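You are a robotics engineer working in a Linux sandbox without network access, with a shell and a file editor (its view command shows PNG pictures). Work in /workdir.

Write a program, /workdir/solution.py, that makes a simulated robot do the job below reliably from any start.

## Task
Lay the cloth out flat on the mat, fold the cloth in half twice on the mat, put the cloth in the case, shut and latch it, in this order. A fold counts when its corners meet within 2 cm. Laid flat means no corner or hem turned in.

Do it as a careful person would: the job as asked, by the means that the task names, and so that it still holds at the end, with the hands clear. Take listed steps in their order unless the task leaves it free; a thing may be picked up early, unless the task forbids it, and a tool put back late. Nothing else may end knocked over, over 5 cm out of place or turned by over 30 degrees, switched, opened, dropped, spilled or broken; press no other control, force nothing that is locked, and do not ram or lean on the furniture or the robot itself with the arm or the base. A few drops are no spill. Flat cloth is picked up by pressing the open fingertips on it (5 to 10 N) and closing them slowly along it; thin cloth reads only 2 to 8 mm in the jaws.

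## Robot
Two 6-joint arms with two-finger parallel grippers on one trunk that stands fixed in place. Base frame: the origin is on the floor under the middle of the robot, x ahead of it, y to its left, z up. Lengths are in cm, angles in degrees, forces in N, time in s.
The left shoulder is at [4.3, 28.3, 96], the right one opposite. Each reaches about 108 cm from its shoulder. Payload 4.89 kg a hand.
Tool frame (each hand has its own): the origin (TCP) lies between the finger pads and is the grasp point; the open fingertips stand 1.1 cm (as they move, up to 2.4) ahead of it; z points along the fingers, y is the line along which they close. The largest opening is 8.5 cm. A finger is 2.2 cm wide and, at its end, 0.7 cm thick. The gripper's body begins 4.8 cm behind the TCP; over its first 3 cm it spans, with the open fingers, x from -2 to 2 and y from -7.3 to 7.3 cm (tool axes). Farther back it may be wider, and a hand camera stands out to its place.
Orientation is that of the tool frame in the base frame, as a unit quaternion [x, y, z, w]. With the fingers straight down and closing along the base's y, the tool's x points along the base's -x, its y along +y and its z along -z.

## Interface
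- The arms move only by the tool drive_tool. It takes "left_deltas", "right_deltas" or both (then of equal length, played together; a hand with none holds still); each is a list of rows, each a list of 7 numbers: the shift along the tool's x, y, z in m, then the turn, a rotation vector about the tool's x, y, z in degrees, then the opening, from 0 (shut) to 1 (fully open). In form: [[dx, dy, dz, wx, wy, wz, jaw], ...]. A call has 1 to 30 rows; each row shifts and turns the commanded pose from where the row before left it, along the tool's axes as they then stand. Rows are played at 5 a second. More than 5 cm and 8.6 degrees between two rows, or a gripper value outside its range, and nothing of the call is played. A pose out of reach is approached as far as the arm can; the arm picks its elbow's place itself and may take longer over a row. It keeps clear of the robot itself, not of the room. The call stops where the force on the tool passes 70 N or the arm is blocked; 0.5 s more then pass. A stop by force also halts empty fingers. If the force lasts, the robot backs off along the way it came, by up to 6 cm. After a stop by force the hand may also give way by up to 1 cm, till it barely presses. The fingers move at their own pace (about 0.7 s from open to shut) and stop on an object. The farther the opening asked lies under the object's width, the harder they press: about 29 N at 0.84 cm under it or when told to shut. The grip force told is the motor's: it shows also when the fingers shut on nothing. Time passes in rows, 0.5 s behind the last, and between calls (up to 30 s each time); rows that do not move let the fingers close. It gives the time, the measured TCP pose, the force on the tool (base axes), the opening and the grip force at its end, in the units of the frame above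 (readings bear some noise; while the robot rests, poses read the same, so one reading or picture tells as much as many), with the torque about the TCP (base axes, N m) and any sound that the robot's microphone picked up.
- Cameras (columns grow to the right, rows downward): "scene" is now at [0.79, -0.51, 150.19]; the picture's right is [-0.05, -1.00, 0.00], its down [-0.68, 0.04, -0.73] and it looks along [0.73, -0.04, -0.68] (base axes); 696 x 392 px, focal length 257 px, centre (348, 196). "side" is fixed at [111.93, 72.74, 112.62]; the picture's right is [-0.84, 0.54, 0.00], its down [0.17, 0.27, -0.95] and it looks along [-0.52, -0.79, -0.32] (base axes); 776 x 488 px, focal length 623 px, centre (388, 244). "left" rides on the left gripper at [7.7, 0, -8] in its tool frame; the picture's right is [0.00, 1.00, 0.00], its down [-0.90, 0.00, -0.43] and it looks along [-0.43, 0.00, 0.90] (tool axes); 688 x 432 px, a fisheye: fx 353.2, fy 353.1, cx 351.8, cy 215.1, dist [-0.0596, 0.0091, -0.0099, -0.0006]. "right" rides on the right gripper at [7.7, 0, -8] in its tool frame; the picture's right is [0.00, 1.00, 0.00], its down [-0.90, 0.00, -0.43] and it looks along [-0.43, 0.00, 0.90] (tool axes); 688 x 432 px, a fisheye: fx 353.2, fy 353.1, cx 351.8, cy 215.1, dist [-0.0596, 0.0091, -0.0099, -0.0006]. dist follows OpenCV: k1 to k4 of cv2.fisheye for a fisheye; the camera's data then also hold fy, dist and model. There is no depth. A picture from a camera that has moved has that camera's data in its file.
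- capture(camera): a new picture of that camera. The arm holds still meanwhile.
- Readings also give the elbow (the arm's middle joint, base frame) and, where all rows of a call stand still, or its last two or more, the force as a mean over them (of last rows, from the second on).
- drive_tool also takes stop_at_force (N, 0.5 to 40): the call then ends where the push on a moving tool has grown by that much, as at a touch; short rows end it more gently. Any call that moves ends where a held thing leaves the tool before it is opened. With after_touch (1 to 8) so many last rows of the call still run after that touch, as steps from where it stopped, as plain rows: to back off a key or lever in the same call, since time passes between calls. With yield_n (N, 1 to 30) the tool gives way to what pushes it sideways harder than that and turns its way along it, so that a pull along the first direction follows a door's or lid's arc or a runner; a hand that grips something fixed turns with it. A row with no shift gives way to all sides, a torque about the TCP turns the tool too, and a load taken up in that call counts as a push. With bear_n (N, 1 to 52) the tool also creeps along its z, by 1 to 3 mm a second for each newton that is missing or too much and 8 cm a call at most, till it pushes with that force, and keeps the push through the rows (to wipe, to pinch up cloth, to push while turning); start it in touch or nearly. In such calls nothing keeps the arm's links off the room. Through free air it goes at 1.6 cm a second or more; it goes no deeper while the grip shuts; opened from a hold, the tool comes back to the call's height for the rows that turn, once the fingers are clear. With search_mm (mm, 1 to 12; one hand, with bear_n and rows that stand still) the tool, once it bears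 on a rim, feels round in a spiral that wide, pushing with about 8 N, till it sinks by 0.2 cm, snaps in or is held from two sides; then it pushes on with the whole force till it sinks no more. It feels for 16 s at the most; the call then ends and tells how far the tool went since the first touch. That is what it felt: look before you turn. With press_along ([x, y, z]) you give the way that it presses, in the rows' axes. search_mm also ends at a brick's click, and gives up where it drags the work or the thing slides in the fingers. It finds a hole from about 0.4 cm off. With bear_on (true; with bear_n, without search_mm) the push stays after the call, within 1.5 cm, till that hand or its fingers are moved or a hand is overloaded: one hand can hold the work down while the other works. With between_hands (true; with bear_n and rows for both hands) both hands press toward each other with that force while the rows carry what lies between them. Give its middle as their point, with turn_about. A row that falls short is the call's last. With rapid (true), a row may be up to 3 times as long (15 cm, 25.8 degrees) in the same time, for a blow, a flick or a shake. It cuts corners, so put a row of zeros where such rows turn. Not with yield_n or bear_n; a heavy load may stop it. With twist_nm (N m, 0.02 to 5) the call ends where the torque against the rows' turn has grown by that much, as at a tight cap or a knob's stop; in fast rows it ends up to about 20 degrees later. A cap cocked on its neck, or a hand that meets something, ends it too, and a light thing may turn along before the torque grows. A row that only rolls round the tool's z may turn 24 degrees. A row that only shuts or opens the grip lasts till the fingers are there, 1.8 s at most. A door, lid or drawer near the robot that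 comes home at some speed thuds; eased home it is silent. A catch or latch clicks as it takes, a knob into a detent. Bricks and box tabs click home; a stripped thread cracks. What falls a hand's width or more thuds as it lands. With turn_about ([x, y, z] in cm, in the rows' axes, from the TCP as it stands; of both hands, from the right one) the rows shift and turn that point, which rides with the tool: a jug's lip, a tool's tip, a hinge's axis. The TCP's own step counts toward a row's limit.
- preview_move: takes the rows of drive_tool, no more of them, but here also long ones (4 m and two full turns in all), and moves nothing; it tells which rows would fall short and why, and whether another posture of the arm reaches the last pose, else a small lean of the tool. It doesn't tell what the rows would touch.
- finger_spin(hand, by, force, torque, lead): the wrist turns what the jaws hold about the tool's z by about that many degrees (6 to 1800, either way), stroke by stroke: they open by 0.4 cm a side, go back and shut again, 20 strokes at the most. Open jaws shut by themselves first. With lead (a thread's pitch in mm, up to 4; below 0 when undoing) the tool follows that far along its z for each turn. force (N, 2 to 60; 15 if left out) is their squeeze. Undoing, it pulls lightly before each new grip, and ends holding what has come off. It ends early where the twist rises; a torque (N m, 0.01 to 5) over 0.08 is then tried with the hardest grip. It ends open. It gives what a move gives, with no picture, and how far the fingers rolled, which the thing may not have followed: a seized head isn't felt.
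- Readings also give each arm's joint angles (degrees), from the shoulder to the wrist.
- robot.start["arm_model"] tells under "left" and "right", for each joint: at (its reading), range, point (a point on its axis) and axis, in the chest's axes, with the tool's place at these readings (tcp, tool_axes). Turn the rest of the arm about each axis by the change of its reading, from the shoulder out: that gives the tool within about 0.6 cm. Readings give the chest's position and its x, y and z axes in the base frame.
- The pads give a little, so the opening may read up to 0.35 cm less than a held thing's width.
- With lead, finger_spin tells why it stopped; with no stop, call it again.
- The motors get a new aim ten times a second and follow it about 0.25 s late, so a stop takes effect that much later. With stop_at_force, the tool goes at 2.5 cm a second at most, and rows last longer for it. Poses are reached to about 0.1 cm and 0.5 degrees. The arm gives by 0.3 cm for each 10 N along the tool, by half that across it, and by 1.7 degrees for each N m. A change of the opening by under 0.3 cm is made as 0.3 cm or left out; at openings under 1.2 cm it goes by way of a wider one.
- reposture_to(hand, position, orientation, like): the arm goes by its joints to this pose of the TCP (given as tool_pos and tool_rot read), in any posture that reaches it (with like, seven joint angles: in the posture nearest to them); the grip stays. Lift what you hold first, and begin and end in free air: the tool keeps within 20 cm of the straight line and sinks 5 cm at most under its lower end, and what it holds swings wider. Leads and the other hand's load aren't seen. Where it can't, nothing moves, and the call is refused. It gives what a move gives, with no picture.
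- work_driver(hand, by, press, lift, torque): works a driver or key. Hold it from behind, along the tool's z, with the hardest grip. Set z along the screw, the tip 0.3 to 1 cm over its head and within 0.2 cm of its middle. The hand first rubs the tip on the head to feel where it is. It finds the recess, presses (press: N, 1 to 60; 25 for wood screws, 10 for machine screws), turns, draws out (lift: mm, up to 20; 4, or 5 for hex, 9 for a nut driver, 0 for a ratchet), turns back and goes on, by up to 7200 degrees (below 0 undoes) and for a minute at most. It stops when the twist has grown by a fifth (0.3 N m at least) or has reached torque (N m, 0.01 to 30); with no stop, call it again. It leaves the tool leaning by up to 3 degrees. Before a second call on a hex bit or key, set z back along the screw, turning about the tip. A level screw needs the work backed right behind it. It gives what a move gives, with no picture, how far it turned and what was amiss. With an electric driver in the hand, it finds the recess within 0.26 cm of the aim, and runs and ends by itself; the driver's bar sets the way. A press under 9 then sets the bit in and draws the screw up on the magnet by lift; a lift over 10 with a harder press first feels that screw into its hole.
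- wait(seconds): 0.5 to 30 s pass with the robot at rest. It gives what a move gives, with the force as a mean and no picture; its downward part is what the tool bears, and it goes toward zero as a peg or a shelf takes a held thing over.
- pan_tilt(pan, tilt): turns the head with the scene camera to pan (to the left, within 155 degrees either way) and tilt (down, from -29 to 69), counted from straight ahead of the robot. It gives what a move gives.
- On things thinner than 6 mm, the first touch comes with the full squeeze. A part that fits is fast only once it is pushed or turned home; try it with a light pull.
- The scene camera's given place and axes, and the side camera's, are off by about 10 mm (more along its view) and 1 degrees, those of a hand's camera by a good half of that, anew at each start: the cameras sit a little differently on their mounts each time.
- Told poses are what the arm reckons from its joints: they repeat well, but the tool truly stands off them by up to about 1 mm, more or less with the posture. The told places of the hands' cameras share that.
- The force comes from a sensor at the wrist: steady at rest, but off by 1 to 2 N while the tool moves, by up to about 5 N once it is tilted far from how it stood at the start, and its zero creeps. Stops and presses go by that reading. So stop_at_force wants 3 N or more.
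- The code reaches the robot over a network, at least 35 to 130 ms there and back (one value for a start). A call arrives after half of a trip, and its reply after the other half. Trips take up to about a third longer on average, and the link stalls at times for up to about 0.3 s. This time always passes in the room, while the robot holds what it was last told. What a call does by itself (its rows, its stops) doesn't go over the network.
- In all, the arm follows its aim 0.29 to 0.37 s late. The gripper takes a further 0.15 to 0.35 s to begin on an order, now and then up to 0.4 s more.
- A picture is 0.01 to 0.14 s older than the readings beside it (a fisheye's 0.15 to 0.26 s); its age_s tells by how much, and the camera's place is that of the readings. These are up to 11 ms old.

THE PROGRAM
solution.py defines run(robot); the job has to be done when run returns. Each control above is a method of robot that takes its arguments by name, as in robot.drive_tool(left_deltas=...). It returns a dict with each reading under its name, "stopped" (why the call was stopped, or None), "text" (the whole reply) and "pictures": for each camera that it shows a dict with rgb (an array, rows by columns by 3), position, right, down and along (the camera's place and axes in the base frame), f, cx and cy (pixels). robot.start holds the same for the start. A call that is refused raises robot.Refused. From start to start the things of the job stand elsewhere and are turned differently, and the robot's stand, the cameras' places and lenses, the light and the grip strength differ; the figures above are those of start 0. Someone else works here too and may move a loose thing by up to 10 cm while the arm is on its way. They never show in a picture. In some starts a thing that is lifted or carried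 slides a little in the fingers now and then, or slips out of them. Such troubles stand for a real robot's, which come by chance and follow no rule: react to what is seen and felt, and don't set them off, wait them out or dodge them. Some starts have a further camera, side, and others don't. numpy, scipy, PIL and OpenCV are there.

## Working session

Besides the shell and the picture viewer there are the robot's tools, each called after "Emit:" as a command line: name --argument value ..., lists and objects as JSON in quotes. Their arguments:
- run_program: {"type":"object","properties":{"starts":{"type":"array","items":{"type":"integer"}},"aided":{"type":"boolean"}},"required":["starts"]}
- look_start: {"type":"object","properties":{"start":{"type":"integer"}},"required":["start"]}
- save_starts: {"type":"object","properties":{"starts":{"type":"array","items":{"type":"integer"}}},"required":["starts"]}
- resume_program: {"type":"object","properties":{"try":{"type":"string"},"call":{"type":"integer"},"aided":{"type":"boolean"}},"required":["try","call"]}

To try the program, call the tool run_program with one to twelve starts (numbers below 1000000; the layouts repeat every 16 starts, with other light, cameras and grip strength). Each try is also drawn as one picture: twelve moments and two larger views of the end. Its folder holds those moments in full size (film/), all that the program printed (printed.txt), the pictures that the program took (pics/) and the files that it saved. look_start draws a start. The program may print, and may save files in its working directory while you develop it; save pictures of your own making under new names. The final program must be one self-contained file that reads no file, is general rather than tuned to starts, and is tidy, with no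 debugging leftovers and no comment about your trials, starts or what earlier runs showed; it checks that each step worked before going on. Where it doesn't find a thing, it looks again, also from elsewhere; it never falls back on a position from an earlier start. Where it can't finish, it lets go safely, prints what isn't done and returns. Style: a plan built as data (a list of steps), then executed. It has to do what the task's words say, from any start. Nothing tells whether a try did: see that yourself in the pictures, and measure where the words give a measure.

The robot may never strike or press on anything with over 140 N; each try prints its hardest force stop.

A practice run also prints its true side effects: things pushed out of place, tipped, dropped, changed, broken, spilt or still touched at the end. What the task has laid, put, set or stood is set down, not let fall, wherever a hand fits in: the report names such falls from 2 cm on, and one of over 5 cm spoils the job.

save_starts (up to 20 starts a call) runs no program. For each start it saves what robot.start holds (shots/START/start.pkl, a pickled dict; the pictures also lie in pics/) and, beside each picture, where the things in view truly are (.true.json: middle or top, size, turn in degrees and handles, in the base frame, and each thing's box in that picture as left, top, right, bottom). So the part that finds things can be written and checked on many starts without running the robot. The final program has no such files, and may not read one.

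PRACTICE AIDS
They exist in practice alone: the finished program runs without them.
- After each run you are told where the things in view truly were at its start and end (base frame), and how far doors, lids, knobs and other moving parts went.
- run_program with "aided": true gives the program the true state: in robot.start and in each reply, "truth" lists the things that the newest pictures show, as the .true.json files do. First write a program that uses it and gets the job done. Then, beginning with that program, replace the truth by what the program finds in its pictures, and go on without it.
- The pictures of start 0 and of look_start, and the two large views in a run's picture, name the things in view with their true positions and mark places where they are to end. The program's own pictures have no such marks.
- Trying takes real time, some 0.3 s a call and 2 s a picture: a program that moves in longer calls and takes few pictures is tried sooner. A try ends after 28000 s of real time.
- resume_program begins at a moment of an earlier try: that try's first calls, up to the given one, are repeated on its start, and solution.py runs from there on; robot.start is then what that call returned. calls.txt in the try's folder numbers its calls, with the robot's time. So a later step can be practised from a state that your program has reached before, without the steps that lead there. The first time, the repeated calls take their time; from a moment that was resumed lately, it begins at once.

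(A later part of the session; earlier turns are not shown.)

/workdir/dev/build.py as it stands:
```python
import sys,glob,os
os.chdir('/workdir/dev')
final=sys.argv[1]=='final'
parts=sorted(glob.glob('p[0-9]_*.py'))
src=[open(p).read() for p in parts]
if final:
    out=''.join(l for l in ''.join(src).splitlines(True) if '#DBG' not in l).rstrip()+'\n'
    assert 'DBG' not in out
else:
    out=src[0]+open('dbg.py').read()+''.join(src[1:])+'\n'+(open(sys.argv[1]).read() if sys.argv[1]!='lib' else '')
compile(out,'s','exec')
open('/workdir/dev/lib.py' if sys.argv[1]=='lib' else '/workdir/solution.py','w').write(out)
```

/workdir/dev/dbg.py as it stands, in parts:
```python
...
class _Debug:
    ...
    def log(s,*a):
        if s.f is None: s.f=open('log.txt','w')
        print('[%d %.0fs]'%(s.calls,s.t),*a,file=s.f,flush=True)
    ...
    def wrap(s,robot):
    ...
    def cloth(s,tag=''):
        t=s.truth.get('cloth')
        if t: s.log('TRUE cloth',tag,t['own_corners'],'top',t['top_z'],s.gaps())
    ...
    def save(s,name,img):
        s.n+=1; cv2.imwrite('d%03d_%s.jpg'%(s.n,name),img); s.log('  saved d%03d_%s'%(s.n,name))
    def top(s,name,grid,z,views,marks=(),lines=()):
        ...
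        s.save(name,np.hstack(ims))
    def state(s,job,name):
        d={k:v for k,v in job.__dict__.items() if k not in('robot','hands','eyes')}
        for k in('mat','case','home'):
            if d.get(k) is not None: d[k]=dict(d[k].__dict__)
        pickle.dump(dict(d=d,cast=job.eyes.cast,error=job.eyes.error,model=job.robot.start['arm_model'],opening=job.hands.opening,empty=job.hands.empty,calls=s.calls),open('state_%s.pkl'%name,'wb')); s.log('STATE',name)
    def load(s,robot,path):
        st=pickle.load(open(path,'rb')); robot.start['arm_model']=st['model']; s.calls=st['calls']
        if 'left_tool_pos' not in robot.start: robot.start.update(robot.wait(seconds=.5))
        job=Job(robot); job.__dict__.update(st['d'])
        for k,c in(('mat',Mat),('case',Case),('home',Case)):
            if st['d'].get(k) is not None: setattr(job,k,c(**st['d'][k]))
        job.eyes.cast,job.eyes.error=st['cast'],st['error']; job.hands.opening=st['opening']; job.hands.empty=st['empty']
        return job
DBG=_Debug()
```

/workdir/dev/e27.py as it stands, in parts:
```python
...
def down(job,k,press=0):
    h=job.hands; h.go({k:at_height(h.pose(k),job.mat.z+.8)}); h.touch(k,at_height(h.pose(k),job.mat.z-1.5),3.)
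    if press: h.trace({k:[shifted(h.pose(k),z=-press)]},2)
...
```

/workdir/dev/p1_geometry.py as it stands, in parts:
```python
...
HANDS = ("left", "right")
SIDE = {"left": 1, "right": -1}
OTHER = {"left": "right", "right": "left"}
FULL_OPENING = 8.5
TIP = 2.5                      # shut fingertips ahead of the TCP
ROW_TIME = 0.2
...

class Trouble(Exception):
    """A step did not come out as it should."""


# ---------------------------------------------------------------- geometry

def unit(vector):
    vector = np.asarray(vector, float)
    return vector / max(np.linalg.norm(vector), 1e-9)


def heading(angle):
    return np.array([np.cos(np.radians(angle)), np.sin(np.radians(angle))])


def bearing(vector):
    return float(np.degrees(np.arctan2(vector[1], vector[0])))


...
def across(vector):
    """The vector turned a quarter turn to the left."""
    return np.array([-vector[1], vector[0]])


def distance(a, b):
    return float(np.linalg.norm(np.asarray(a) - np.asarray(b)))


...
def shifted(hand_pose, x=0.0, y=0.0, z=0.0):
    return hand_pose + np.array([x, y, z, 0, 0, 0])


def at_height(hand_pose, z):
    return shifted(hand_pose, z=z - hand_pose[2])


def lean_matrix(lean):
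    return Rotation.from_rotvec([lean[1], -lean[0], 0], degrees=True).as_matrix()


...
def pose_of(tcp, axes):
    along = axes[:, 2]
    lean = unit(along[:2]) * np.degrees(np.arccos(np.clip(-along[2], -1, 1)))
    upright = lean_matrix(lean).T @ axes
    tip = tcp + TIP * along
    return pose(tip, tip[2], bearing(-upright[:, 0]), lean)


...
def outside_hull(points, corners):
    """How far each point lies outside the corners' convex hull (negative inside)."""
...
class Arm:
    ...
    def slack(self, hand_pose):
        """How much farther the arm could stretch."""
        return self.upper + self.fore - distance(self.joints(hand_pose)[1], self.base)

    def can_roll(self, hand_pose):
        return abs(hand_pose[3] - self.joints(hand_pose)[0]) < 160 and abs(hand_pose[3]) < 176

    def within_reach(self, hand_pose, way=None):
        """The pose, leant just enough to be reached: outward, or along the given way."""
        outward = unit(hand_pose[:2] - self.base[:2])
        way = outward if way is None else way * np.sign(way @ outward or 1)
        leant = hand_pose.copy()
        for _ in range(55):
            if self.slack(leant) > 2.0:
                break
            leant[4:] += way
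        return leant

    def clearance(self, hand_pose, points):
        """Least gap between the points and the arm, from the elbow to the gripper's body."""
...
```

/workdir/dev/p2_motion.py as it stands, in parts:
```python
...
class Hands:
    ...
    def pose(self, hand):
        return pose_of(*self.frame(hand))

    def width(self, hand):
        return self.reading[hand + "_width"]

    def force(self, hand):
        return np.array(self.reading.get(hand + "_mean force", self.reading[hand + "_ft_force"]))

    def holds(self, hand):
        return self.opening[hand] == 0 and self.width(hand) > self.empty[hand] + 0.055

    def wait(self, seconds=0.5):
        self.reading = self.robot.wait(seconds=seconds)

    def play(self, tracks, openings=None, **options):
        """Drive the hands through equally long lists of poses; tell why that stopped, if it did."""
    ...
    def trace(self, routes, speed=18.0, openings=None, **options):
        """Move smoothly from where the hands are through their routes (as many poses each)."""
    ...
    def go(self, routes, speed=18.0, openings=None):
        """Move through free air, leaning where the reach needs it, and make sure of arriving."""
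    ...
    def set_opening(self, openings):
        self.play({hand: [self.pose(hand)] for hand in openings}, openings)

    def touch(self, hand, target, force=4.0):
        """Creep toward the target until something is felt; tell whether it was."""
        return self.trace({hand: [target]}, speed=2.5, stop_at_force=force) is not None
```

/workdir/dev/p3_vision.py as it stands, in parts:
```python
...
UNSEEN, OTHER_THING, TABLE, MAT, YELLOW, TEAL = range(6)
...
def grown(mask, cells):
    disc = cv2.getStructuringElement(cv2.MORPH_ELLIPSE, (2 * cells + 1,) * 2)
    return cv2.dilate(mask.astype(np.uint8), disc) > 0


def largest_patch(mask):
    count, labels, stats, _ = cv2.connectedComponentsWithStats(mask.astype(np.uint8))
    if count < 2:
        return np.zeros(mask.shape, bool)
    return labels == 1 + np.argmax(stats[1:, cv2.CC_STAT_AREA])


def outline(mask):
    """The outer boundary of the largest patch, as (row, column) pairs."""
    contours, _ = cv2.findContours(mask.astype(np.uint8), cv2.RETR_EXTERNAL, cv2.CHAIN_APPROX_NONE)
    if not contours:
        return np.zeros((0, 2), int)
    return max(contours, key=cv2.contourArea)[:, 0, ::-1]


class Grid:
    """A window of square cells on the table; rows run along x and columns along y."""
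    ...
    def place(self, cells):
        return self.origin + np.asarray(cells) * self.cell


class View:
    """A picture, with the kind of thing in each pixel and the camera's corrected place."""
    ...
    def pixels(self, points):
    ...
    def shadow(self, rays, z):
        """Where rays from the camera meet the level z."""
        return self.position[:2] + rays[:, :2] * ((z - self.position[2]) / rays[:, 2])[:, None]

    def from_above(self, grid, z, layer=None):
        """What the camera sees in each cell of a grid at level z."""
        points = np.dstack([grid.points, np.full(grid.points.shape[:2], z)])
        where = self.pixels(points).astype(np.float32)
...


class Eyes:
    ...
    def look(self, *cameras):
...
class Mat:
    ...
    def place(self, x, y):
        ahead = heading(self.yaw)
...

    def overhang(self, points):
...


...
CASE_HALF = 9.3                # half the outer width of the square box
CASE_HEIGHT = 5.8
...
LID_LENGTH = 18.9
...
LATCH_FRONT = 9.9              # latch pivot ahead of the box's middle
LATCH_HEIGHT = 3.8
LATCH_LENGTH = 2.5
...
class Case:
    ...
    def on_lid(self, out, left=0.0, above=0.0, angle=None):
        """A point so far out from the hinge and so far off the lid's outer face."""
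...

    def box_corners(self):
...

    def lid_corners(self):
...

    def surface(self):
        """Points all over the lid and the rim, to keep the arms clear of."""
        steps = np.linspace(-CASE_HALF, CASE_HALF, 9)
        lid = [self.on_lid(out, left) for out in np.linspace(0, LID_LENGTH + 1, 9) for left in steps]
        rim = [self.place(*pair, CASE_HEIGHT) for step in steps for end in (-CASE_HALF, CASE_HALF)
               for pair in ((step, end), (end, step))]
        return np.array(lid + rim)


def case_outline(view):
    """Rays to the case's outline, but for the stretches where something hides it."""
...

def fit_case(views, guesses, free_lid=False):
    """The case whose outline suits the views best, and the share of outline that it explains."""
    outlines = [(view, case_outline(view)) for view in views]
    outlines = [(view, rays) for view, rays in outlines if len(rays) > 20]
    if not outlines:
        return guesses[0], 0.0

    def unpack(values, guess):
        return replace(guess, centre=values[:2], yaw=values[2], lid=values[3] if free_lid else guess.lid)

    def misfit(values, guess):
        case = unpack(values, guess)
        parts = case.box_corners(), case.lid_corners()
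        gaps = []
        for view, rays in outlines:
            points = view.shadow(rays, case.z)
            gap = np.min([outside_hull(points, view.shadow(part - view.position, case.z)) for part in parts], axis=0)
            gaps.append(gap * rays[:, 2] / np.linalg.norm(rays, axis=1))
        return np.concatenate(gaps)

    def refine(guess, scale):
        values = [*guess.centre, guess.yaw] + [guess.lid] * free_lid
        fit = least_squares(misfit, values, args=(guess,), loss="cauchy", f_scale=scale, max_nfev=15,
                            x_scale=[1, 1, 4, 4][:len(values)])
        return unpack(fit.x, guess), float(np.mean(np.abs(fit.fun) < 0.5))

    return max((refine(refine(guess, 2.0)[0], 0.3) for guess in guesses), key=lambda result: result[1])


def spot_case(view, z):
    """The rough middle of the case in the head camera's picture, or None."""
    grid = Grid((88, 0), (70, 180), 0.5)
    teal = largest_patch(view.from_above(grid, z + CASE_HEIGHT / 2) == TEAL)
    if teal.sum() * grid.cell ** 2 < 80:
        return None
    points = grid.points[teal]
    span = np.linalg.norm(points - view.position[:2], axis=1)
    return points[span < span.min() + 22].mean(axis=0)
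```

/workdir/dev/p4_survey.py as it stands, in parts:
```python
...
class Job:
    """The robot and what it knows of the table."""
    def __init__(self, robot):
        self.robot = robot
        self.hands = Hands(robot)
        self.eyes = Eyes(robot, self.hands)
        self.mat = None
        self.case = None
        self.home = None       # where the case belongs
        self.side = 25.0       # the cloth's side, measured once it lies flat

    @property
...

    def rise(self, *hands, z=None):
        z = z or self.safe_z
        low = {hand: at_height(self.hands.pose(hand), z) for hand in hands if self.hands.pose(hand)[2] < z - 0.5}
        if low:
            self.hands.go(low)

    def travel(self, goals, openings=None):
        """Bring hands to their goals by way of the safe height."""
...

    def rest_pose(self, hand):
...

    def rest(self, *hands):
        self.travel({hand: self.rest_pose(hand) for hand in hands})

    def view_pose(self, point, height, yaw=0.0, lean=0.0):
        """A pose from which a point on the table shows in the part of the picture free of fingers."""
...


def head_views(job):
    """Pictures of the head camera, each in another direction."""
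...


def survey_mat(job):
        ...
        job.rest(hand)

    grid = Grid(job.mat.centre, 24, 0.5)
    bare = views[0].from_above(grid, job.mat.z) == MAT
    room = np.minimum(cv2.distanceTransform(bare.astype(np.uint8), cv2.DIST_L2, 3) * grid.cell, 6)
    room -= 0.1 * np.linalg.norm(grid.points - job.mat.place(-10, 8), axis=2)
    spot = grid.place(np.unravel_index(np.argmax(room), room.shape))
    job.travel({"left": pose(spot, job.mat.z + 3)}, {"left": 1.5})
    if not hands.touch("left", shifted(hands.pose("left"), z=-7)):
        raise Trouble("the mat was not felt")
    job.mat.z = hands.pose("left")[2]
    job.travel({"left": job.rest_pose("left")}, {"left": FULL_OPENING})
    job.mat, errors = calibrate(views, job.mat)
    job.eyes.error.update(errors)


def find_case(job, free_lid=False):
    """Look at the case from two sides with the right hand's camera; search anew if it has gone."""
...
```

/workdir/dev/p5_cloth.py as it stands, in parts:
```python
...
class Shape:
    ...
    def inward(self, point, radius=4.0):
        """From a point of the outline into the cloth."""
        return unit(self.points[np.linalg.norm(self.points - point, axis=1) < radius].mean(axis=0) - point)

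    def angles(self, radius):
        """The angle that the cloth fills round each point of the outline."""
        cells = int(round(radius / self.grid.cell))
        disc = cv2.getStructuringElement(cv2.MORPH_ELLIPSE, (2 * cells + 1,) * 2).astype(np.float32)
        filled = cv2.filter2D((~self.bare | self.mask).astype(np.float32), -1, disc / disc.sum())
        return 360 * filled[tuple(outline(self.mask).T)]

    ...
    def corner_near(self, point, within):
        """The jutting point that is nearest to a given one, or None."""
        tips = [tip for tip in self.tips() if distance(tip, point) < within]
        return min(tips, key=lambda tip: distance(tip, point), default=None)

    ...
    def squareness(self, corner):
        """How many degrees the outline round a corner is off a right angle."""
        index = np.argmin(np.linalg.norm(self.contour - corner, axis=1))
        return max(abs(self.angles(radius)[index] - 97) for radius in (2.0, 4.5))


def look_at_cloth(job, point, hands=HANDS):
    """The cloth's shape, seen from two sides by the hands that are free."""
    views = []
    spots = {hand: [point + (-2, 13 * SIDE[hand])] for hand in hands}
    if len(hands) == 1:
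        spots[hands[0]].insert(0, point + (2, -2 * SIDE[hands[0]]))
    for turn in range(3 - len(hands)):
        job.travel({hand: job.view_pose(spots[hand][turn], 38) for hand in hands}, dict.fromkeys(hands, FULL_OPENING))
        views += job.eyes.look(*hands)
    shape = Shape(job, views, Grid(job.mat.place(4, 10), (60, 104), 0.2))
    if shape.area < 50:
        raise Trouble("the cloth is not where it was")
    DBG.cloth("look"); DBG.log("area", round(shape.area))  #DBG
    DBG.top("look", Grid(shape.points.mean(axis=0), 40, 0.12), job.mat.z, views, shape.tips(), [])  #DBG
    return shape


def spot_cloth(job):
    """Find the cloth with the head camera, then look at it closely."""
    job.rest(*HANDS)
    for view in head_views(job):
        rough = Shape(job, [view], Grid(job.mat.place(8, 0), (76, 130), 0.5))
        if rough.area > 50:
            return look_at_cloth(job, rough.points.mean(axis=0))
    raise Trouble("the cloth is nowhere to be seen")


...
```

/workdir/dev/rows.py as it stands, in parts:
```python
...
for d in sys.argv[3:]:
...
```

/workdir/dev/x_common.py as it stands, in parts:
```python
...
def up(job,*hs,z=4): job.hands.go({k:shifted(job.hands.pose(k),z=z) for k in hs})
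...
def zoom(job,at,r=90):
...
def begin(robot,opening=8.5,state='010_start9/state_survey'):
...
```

View /tmp/m.png

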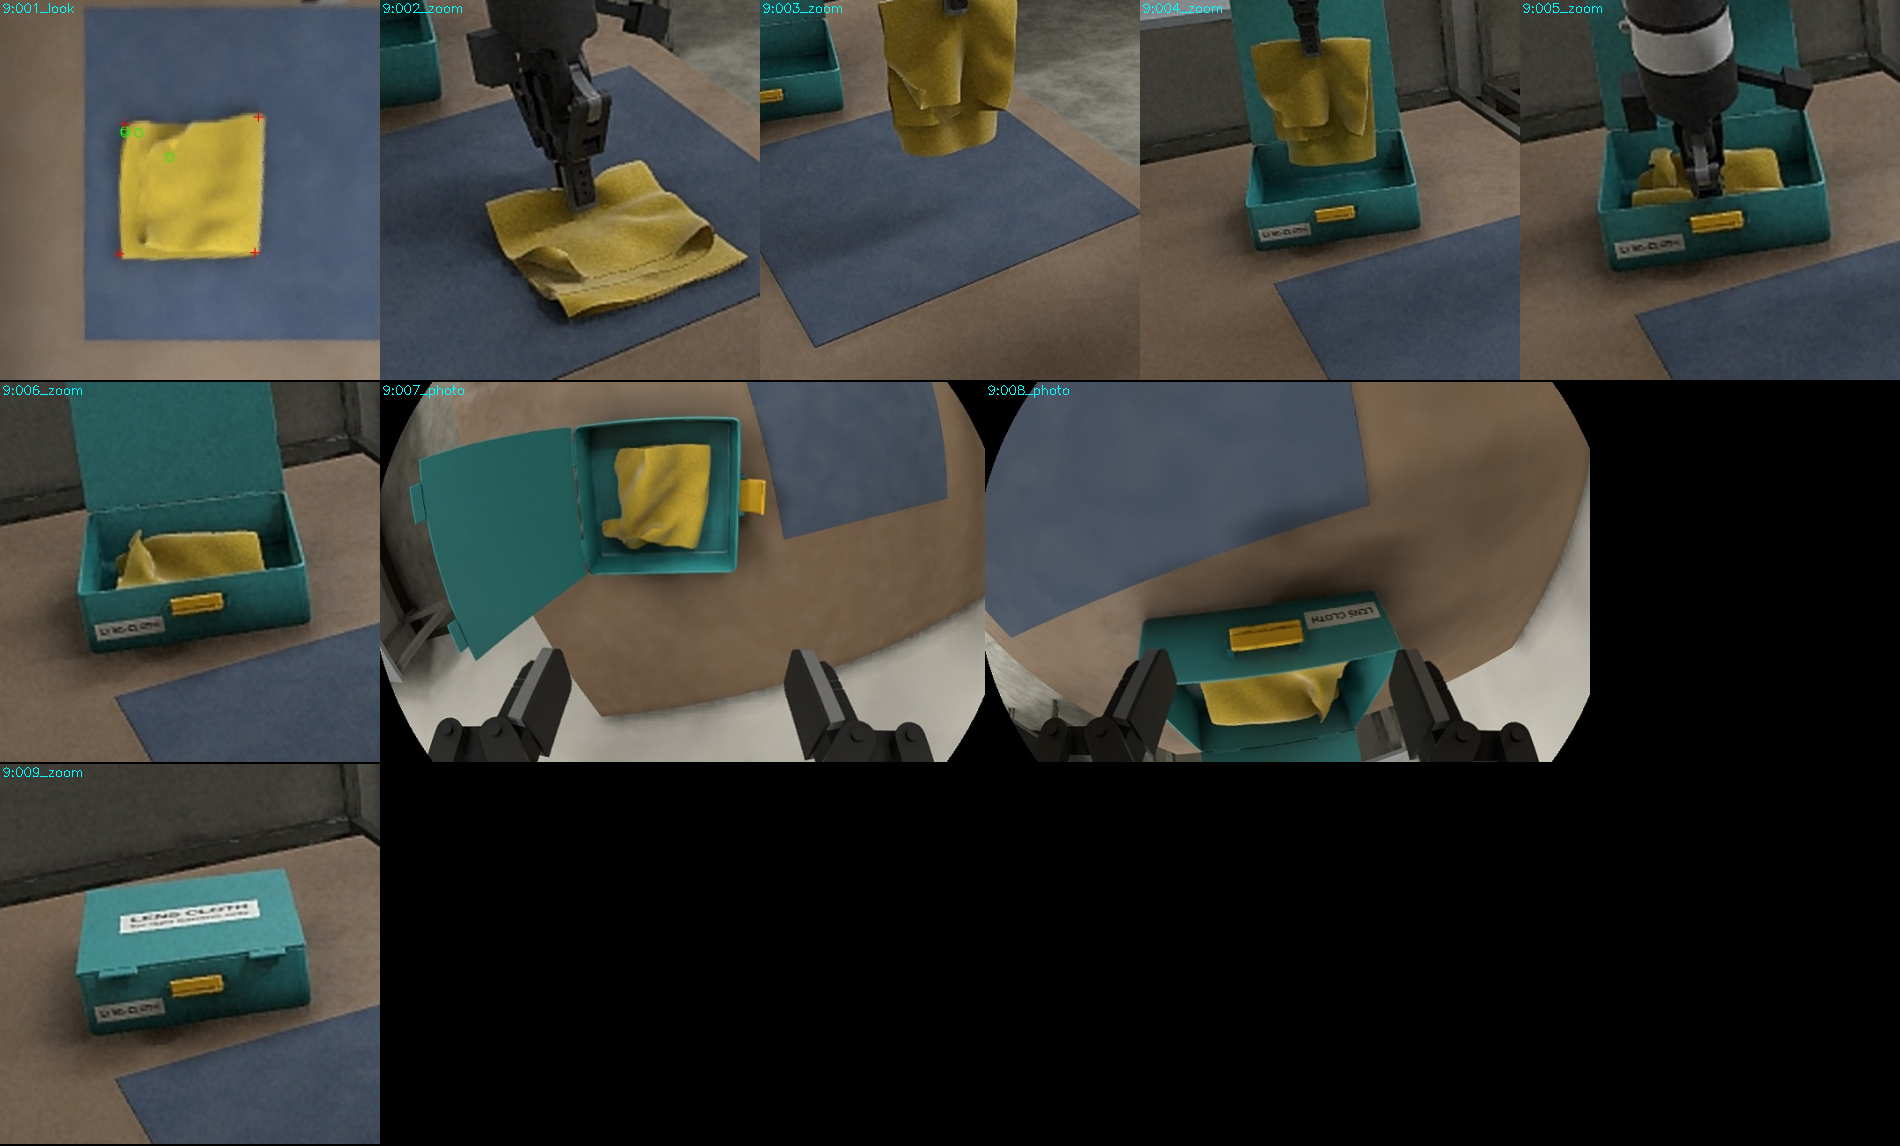

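```bash
cd /workdir/dev; tail -1 ../runs/032_start9/calls.txt; cat >> x_common.py <<'EOF'
def photo(job,cam,name=''):
    job.hands.wait(.5); DBG.save('photo',np.ascontiguousarray(job.robot.capture(camera=cam)['pictures'][cam]['rgb'][:,:,::-1]))
def parts(job,name,hand='right'):
    job.robot.capture(camera='side'); t=DBG.truth; print(name,'lid',t['case lid']['now'],'latch',t['case latch']['now'],t['case']['centre'],t['case']['yaw'],t['case']['tilt'],'F',job.hands.force(hand),[l for l in job.hands.reading['text'].split('\n') if 'sound' in l or 'click' in l])
EOF
cat x_common.py - > e28.py <<'EOF'
def run(robot):
    job,h,m=begin(robot,0); c=job.case; c.centre=np.array([87.2,-32.]); c.yaw=75.; c.z=74.; h.opening['left']=8.5
    try:
        def P(f,z,l=0): return pose(c.place(f+1.1),c.z+z,c.yaw-180,-l*heading(c.yaw))
        job.travel({'right':P(13.3,1.)}); zoom(job,c.place(11),45); parts(job,'start')
        for f,z in ((12.6,1.),(12.3,1.6),(12.,2.3),(11.7,3.),(11.3,3.6),(10.9,4.),(10.6,4.4),(10.3,4.6),(10.,4.7),(9.7,4.7)):
            h.trace({'right':[P(f,z)]},2); parts(job,(f,z))
            if f in(12.,10.9,10.): zoom(job,c.place(11),45)
        h.go({'right':[P(13,5),P(13,12)]}); zoom(job,c.place(11),45); parts(job,'off')
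        h.set_opening({'right':8.5}); h.go({'right':pose(c.place(13),c.z+4,c.yaw-180,-10*heading(c.yaw))}); photo(job,'right')
    except Trouble as e: print(e)
EOF
python3 build.py e28.py
```

```text
507 853.3 s capture
```

Emit:
resume_program --try "032_start9" --call 507 --aided true

```text
start 9: the program ran to its end; ended at 878 s after 33 calls; force stops 0; side effects: none; picture: runs/033_start9/film.png
truly, at the start (base frame, cm): cloth middle [74.1, 30.3, 75.8], its own corners [[79.9, 36.4, 74.1], [78.1, 28.0, 74.1], [64.4, 23.9, 74.1], [77.8, 30.4, 77.0]], 24% lying open; mat top [81.0, 0.0, 74.2], turned -90.0 degrees; case top [87.2, -32.0, 74.4], turned 165.0 degrees; case lid middle [83.7, -44.7, 88.7], turned to 112.0 degrees (shut 0.0, open 112.0); case middle [87.3, -31.6, 76.9], turned 165.0 degrees; case latch middle [90.2, -21.1, 78.4], turned to 75.0 degrees (shut 0.0, open 75.0)
truly, at the end (base frame, cm): cloth middle [87.6, -32.3, 76.0], its own corners [[92.1, -34.4, 74.5], [89.2, -29.9, 75.1], [88.3, -40.2, 77.1], [92.0, -37.4, 74.5]], 21% lying open; mat top [81.0, 0.0, 74.2], turned -90.0 degrees; case top [87.1, -32.3, 74.4], turned 165.0 degrees; case latch middle [89.7, -22.9, 79.4], turned to -0.0 degrees (shut 0.0, open 75.0); case lid middle [87.1, -32.2, 80.0], turned to -0.0 degrees (shut 0.0, open 112.0); case middle [87.2, -31.8, 76.9], turned 165.0 degrees
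truly, parts that move: case lid turns from 0 (shut) to 112 (open) degrees: 112 at the start, -0 to 112 on the way, -0 at the end; case latch turns from 0 (shut) to 75 (open) degrees: 75 at the start, -0 to 75 on the way, -0 at the end
start lid -0.0 latch 75.0 [87.3, -31.6, 76.9] 165.0 0 F [-0.3  0.9  0.2] []
(12.6, 1.0) lid -0.0 latch 75.0 [87.3, -31.6, 76.9] 165.0 0 F [-0.5  1.5 -0.2] []
(12.3, 1.6) lid -0.0 latch 59.6 [87.3, -31.6, 76.9] 165.0 0 F [-1.3  3.5  0.5] []
(12.0, 2.3) lid -0.0 latch 42.9 [87.3, -31.6, 76.9] 165.0 0 F [-0.6  0.9 -0.1] []
(11.7, 3.0) lid -0.0 latch 38.3 [87.3, -31.6, 76.9] 165.0 0 F [-0.9  0.5 -0.6] []
(11.3, 3.6) lid -0.0 latch 25.6 [87.3, -31.6, 76.9] 165.0 0 F [-0.8  1.2 -0.9] []
(10.9, 4.0) lid -0.0 latch 18.6 [87.3, -31.6, 76.9] 165.0 0 F [-0.8  0.9 -0.4] []
(10.6, 4.4) lid -0.0 latch 0.1 [87.3, -31.6, 76.9] 165.0 0 F [-0.4  1.4 -0.5] ['heard: click']
(10.3, 4.6) lid -0.0 latch 0.1 [87.3, -31.6, 76.9] 165.0 0 F [-0.2  0.8 -0.6] []
(10.0, 4.7) lid -0.0 latch -0.0 [87.3, -31.6, 76.9] 165.0 0 F [-0.1  2.2 -1.5] []
(9.7, 4.7) lid -0.0 latch -0.0 [87.3, -31.8, 76.9] 165.0 0 F [0.4 5.2 0.4] []
off lid -0.0 latch -0.0 [87.2, -31.8, 76.9] 165.0 0 F [-0.7  0.5 -0.6] []
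```

```bash
cd /workdir/runs; python3 ../dev/rows.py 380 '*' 033_start9; grep -h "heard" 032_start9/log.txt 033_start9/log.txt | cut -c1-20,170-260
```

```text
[86 848s]   drive  l
[64 868s]   drive  lk']
```

View /tmp/m.png

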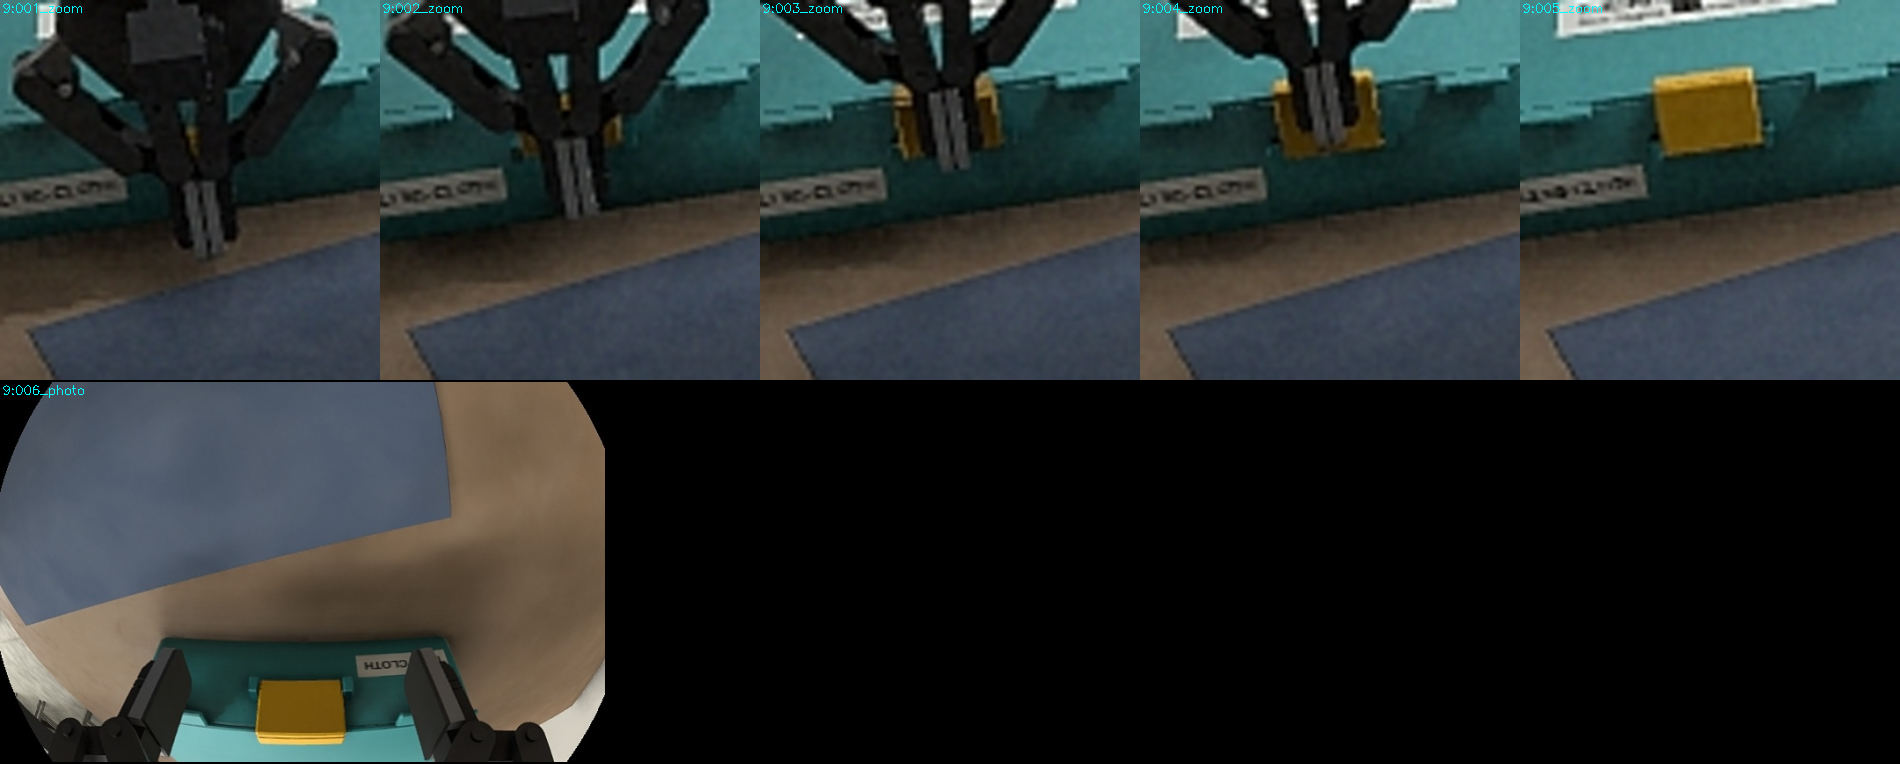

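```bash
cd /workdir/dev; cat x_common.py - > e29.py <<'EOF'
def run(robot):
    job,h,m=begin(robot); c=job.case; c.centre=np.array([87.2,-32.]); c.yaw=75.; c.z=74.
    try:
        job.rest('left')
        def G(c,z): return pose(c.place(-1.5,9.15),c.z+z,c.yaw-180)
        job.travel({'right':G(c,8)},{'right':3}); h.go({'right':G(c,2.8)},6); h.set_opening({'right':0}); parts(job,'grip'); print(h.width('right'))
        h.go({'right':G(c,3.8)},3); parts(job,'lift'); zoom(job,c.centre,110)
        d=replace(c,centre=np.array([78.,-44.]),yaw=120.)
        h.go({'right':[G(replace(c,centre=c.centre+s*(d.centre-c.centre),yaw=c.yaw+s*(d.yaw-c.yaw)),3.8) for s in(.25,.5,.75,1)]},8); parts(job,'moved'); zoom(job,d.centre,110)
        h.go({'right':G(d,2.8)},3); h.set_opening({'right':3}); up(job,'right',z=28); parts(job,'set'); c=d
        def L(a,out=LID_LENGTH-.9):
            q=c.on_lid(out,0,0,a); l=np.clip(90-a,-10,48); return pose(q,q[2],c.yaw-90,-l*heading(c.yaw))
        job.travel({'right':L(112,22)},{'right':2.6}); h.go({'right':L(112,17.5)},5); zoom(job,c.centre,150)
        for As in ((100,88),(76,64),(52,40),(30,20),(12,7)):
            h.go({'right':[L(a,17.5) for a in As]},8); parts(job,As); zoom(job,c.centre,130)
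        h.go({'right':[L(4,19.5),L(4,22),L(20,24)]},3); parts(job,'off'); zoom(job,c.centre,110); up(job,'right',z=10)
    except Trouble as e: print(e)
EOF
python3 build.py e29.py
```

```text
(no output)
```

Emit:
resume_program --try "030_start9" --call 458 --aided true

```text
start 9: the program ran to its end; ended at 833 s after 37 calls; force stops 0; side effects: none; picture: runs/034_start9/film.png
truly, at the start (base frame, cm): cloth middle [74.1, 30.3, 75.8], its own corners [[79.9, 36.4, 74.1], [78.1, 28.0, 74.1], [64.4, 23.9, 74.1], [77.8, 30.4, 77.0]], 24% lying open; mat top [81.0, 0.0, 74.2], turned -90.0 degrees; case top [87.2, -32.0, 74.4], turned 165.0 degrees; case lid middle [83.7, -44.7, 88.7], turned to 112.0 degrees (shut 0.0, open 112.0); case middle [87.3, -31.6, 76.9], turned 165.0 degrees; case latch middle [90.2, -21.1, 78.4], turned to 75.0 degrees (shut 0.0, open 75.0)
truly, at the end (base frame, cm): cloth middle [79.4, 6.3, 74.7], its own corners [[85.4, 11.7, 75.6], [82.9, 8.5, 75.7], [85.4, 13.1, 74.3], [85.6, 13.1, 75.3]], 28% lying open; mat top [81.0, 0.0, 74.2], turned -90.0 degrees; case top [78.0, -44.0, 74.4], turned -150.0 degrees; case latch middle [72.3, -34.2, 78.4], turned to 75.0 degrees (shut 0.0, open 75.0); case lid middle [78.0, -43.9, 80.0], turned to -0.0 degrees (shut 0.0, open 112.0); case middle [77.8, -43.6, 76.9], turned -150.0 degrees
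truly, parts that move: case lid turns from 0 (shut) to 112 (open) degrees: 112 at the start, -0 to 112 on the way, -0 at the end; case latch turns from 0 (shut) to 75 (open) degrees: 75 at the start, 75 to 75 on the way, 75 at the end
grip lid 112.0 latch 75.0 [87.3, -31.6, 76.9] 165.0 0 F [-0.2   0.46  0.43] []
0.28
lift lid 112.0 latch 75.0 [87.3, -31.5, 77.7] 165.0 1 F [ 0.1  0.7 -5.9] []
moved lid 112.0 latch 75.0 [77.7, -43.6, 77.8] -150.0 1 F [-0.8  1.2 -5.6] []
set lid 112.0 latch 75.0 [77.8, -43.6, 76.9] -150.0 0 F [-0.5 -0.1 -0.4] []
(100, 88) lid 91.0 latch 75.0 [77.8, -43.6, 76.9] -150.0 0 F [-0.2  0.6 -0.1] []
(76, 64) lid 59.9 latch 75.0 [77.8, -43.6, 76.9] -150.0 0 F [-3.7  3.7 -1.3] []
(52, 40) lid 36.1 latch 75.0 [77.8, -43.6, 76.9] -150.0 0 F [-5.3  3.9 -1.6] []
(30, 20) lid 17.1 latch 75.0 [77.8, -43.6, 76.9] -150.0 0 F [-5.5  4.  -2.6] []
(12, 7) lid 4.6 latch 75.0 [77.8, -43.6, 76.9] -150.0 0 F [-5.1  4.2 -2.1] []
off lid -0.0 latch 75.0 [77.8, -43.6, 76.9] -150.0 0 F [-5.3  4.3 -2.4] []
```

```bash
cd /workdir/runs; python3 ../dev/rows.py 380 '*' 034_start9; grep -h "heard" 034_start9/log.txt | cut -c1-20,150-260
```

```text
[80 831s]   drive  l ['heard: thud']
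```

View /tmp/m.png

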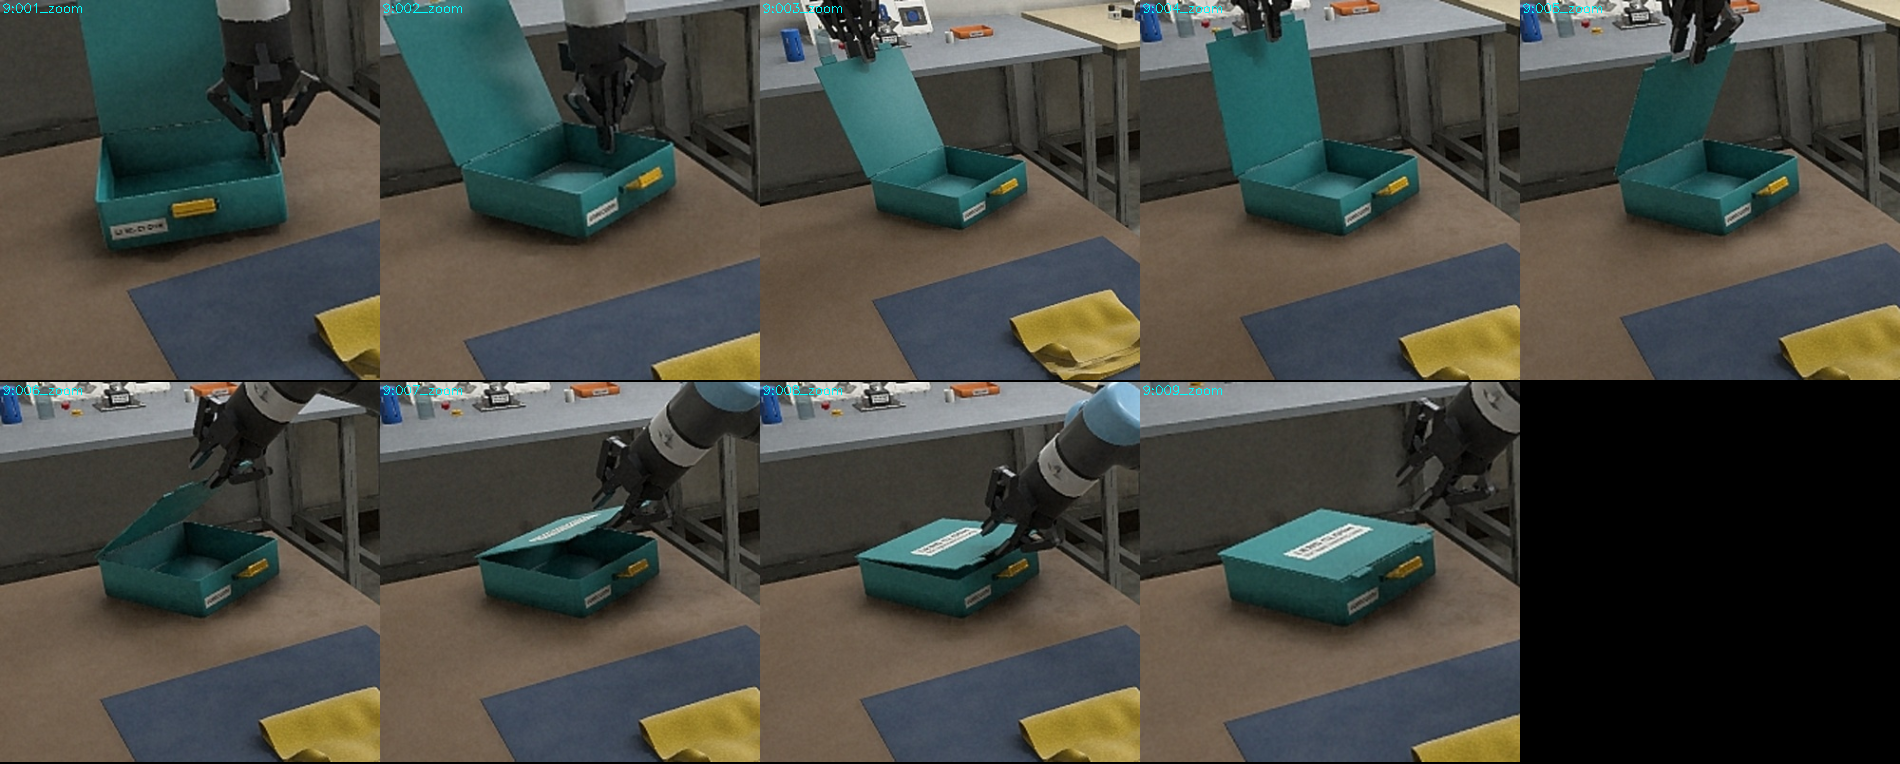

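```bash
cd /workdir/dev; mkdir -p old; cp p*_*.py old/; mv e?.py e1?.py e2?.py old/; rm p5_cloth.py
python3 - <<'EOF'
import re
s=open('p1_geometry.py').read()
s=s.replace('''class Trouble(Exception):
    """A step did not come out as it should."""
''','''class Trouble(Exception):
    """A step did not come out as it should, and has to be tried again."""


class Rumpled(Trouble):
    """The cloth has lost its shape, and has to be laid out anew."""
''')
s=s.replace('''TIP = 2.5 ''','''FINGER = 0.7                   # a fingertip's thickness
TIP = 2.5 ''')
s=s.replace('''def lean_matrix(lean):''','''def tip_retreat(opening):
    """How far the open fingertips stand behind the shut ones."""
    return 1.4 * (opening / FULL_OPENING) ** 2.3


def lean_matrix(lean):''')
s=s.replace('''    def within_reach(self, hand_pose, way=None):''','''    def can_follow(self, route):
        return all(self.slack(step) > 2.0 and self.can_roll(step) for step in route)

    def within_reach(self, hand_pose, way=None):''')
open('p1_geometry.py','w').write(s)
s=open('p2_motion.py').read()
s=s.replace('''    def wait(self, seconds=0.5):''','''    def heard(self, sound):
        return any(line.startswith("heard") and sound in line for line in self.reading["text"].splitlines())

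    def wait(self, seconds=0.5):''')
s=s.replace('''    def touch(self, hand, target, force=4.0):
        """Creep toward the target until something is felt; tell whether it was."""
        return self.trace({hand: [target]}, speed=2.5, stop_at_force=force) is not None
''','''    def touch(self, targets, force=4.0):
        """Creep toward the targets until something is felt; tell whether it was."""
        routes = {hand: [target] for hand, target in targets.items()}
        return self.trace(routes, speed=2.5, stop_at_force=force) is not None
''')
open('p2_motion.py','w').write(s)
s=open('p3_vision.py').read()
a=s.index('def fit_case('); b=s.index('def spot_case(')
s=s[:a]+'''def case_misfit(case, outlines):
    """How far each point of the seen outlines lies from the outline that this case would have."""
    parts = case.box_corners(), case.lid_corners()
    gaps = []
    for view, rays in outlines:
        points = view.shadow(rays, case.z)
        gap = np.min([outside_hull(points, view.shadow(part - view.position, case.z)) for part in parts], axis=0)
        gaps.append(gap * rays[:, 2] / np.linalg.norm(rays, axis=1))
    return np.concatenate(gaps)


def fit_case(views, guesses, free_lid=False):
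    """The case whose outline suits the views best, and the share of outline that it explains."""
    outlines = [(view, case_outline(view)) for view in views]
    outlines = [(view, rays) for view, rays in outlines if len(rays) > 20]
    if not outlines:
        return guesses[0], 0.0

    def refine(guess, scale):
        def unpack(values):
            return replace(guess, centre=values[:2], yaw=values[2], lid=values[3] if free_lid else guess.lid)

        start = [*guess.centre, guess.yaw] + [guess.lid] * free_lid
        fit = least_squares(lambda values: case_misfit(unpack(values), outlines), start, loss="cauchy",
                            f_scale=scale, max_nfev=15, x_scale=[1, 1, 4, 4][:len(start)])
        return unpack(fit.x), float(np.mean(np.abs(fit.fun) < 0.5))

    return max((refine(refine(guess, 2.0)[0], 0.3) for guess in guesses), key=lambda result: result[1])


'''+s[b:]
s=s.replace('''    def surface(self):
        """Points all over the lid and the rim, to keep the arms clear of."""
        steps = np.linspace(-CASE_HALF, CASE_HALF, 9)
        lid = [self.on_lid(out, left) for out in np.linspace(0, LID_LENGTH + 1, 9) for left in steps]
        rim = [self.place(*pair, CASE_HEIGHT) for step in steps for end in (-CASE_HALF, CASE_HALF)
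               for pair in ((step, end), (end, step))]
        return np.array(lid + rim)
''','''    def lid_surface(self):
        """Points all over the lid, to keep the arm clear of."""
        return np.array([self.on_lid(out, left) for out in np.linspace(0, LID_LENGTH + 1, 9)
                         for left in np.linspace(-CASE_HALF, CASE_HALF, 9)])
''')
open('p3_vision.py','w').write(s)
s=open('p4_survey.py').read()
s=s.replace('''        self.side = 25.0       # the cloth's side, measured once it lies flat
''','''        self.side = 27.0       # the cloth's side, measured anew once it lies flat
        self.shape = None      # the cloth as last seen, as long as it has not been touched
''')
s=s.replace('hands.touch("left", shifted(hands.pose("left"), z=-7))','hands.touch({"left": shifted(hands.pose("left"), z=-7)})')
s=s.replace('''    def rise(self, *hands, z=None):
        z = z or self.safe_z
        low''','''    def rise(self, *hands):
        z = self.safe_z
        low''')
s=s.replace('''        self.travel({hand: self.rest_pose(hand) for hand in hands})''','''        away = [hand for hand in hands if distance(self.hands.pose(hand), self.rest_pose(hand)) > 2]
        if away:
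            self.travel({hand: self.rest_pose(hand) for hand in away})''')
open('p4_survey.py','w').write(s)
EOF
cat > p5_shape.py <<'EOF'
# ---------------------------------------------------------------- the cloth as it is seen

class Shape:
    """The cloth's silhouette at one level, as all given views agree on it."""

    def __init__(self, job, views, grid, z=None):
        self.grid, self.views = grid, views
        z = z or job.mat.z + 0.2
        kinds = np.array([view.from_above(grid, z) for view in views])
        for view, layer in zip(views, kinds):
            latch = job.case.place(LATCH_FRONT + 1.2, 0, LATCH_HEIGHT + 0.6)
            near = np.linalg.norm(grid.points - view.shadow(latch[None] - view.position, z), axis=2) < 3.8
            layer[near & (layer == YELLOW)] = UNSEEN
        self.bare = ((kinds == TABLE) | (kinds == MAT)).any(axis=0)
        yellow = (kinds == YELLOW).any(axis=0) & ~self.bare
        self.mask = largest_patch(~grown(~grown(yellow, 1), 1))
        self.contour = grid.place(outline(self.mask))
        self.points = grid.points[self.mask]
        self.area = len(self.points) * grid.cell ** 2

    @property
    def middle(self):
        return self.points.mean(axis=0)

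    def inward(self, point, radius=4.0):
        """From a point of the outline into the cloth."""
        return unit(self.points[np.linalg.norm(self.points - point, axis=1) < radius].mean(axis=0) - point)

    def angles(self, radius):
        """The angle that the cloth fills round each point of the outline."""
        cells = int(round(radius / self.grid.cell))
        disc = cv2.getStructuringElement(cv2.MORPH_ELLIPSE, (2 * cells + 1,) * 2).astype(np.float32)
        filled = cv2.filter2D((~self.bare | self.mask).astype(np.float32), -1, disc / disc.sum())
        return 360 * filled[tuple(outline(self.mask).T)]

    def tips(self):
        """The outline's jutting points, the sharpest first."""
        if not self.area:
            return []
        score = self.angles(1.5) + self.angles(4.5)
        tips = []
        for index in np.argsort(score):
            if score[index] < 300 and all(distance(self.contour[index], tip) > 4 for tip in tips):
                tips.append(self.contour[index])
        return tips

    def tip_near(self, point, within):
        """The jutting point that is nearest to a given one, or None."""
        tips = [tip for tip in self.tips() if distance(tip, point) < within]
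        return min(tips, key=lambda tip: distance(tip, point), default=None)

    def edge_near(self, point, inward):
        """Where a finger that passes the point on its way inward meets the cloth, or None."""
        offsets = self.points - point
        depths = offsets[np.abs(offsets @ across(inward)) < 1.1] @ inward
        depths = depths[np.abs(depths) < 4]
        return point + depths.min() * inward if len(depths) else None

    def squareness(self, corner):
        """How many degrees the outline round a corner is off a right angle."""
        index = np.argmin(np.linalg.norm(self.contour - corner, axis=1))
        return max(abs(self.angles(radius)[index] - 97) for radius in (2.0, 4.5))

    def box(self):
        """The corners of the smallest rectangle round the cloth: near left, far left, far right, near right."""
        centre, size, yaw = cv2.minAreaRect(self.contour.astype(np.float32))
        ahead = heading(wrap(yaw, 90))
        axes = np.array([ahead, across(ahead)])
        half = np.abs((self.contour - centre) @ axes.T).max(axis=0)
        return centre + np.array([(-1, 1), (1, 1), (1, -1), (-1, -1)]) * half @ axes

    def quad(self):
        """The points of the outline that reach farthest into the corners of its box."""
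        box = self.box()
        diagonals = [unit(box[i] - box[i - 1]) + unit(box[i] - box[i - 3]) for i in range(4)]
        return np.array([self.contour[np.argmax(self.contour @ way)] for way in diagonals])

    def corners(self):
        """Where straight lines along the four sides cross, in the order of the box."""
        box = self.box()
        lines = []
        for start, end in zip(box, np.roll(box, -1, axis=0)):
            along, length = unit(end - start), distance(start, end)
            way, out = (self.contour - start) @ along, (self.contour - start) @ across(along)
            own = (np.abs(way / length - 0.5) < 0.38) & (out > -4)
            slope, offset = np.polyfit(way[own], out[own], 1) if own.sum() > 5 else (0, 0)
            normal = across(along) - slope * along
            lines.append([*normal, normal @ start + offset])
        pairs = np.stack([lines, np.roll(lines, 1, axis=0)], axis=1)
        return np.linalg.solve(pairs[..., :2], pairs[..., 2:])[..., 0]

    def gaps(self, points):
        """How far each of the points is from the outline."""
        return np.array([np.linalg.norm(self.contour - point, axis=1).min() for point in points])


def side_lengths(corners):
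    """The lengths of the left, far, right and near sides."""
    return np.linalg.norm(corners - np.roll(corners, -1, axis=0), axis=1)


def look_at_cloth(job, point, hands=HANDS):
    """The cloth's shape, seen from two sides by the hands that are free."""
    views = []
    spots = {hand: [point + (-2, 13 * SIDE[hand])] for hand in hands}
    if len(hands) == 1:
        spots[hands[0]].append(point + (-4, 1 * SIDE[hands[0]]))
    for turn in range(3 - len(hands)):
        job.travel({hand: job.view_pose(spots[hand][turn], 36) for hand in hands}, dict.fromkeys(hands, FULL_OPENING))
        views += job.eyes.look(*hands)
    shape = Shape(job, views, Grid(point, (60, 76), 0.15))
    if shape.area < 50:
        raise Trouble("the cloth is not where it was")
    DBG.cloth("look"); DBG.log("area", round(shape.area))  #DBG
    DBG.top("look", Grid(shape.middle, 40, 0.12), job.mat.z, views, shape.tips(), [])  #DBG
    return shape


def current_shape(job):
    """The cloth's shape as last seen or, if that is out of date, found anew from the head camera on."""
    shape, job.shape = job.shape, None
    if shape:
        return shape
    job.rest(*HANDS)
    for view in head_views(job):
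        rough = Shape(job, [view], Grid(job.mat.place(8, 0), (76, 130), 0.5))
        if rough.area > 40:
            return look_at_cloth(job, rough.middle, HANDS if abs(rough.middle[1]) < 25 else
                                 ["left" if rough.middle[1] > 0 else "right"])
    raise Trouble("the cloth is nowhere to be seen")


def lies_flat(job, shape):
    """Whether the silhouette is a whole square on the mat, with no corner or hem turned in."""
    corners = shape.corners()
    sides = side_lengths(corners)
    diagonals = np.linalg.norm(corners[:2] - corners[2:], axis=1)
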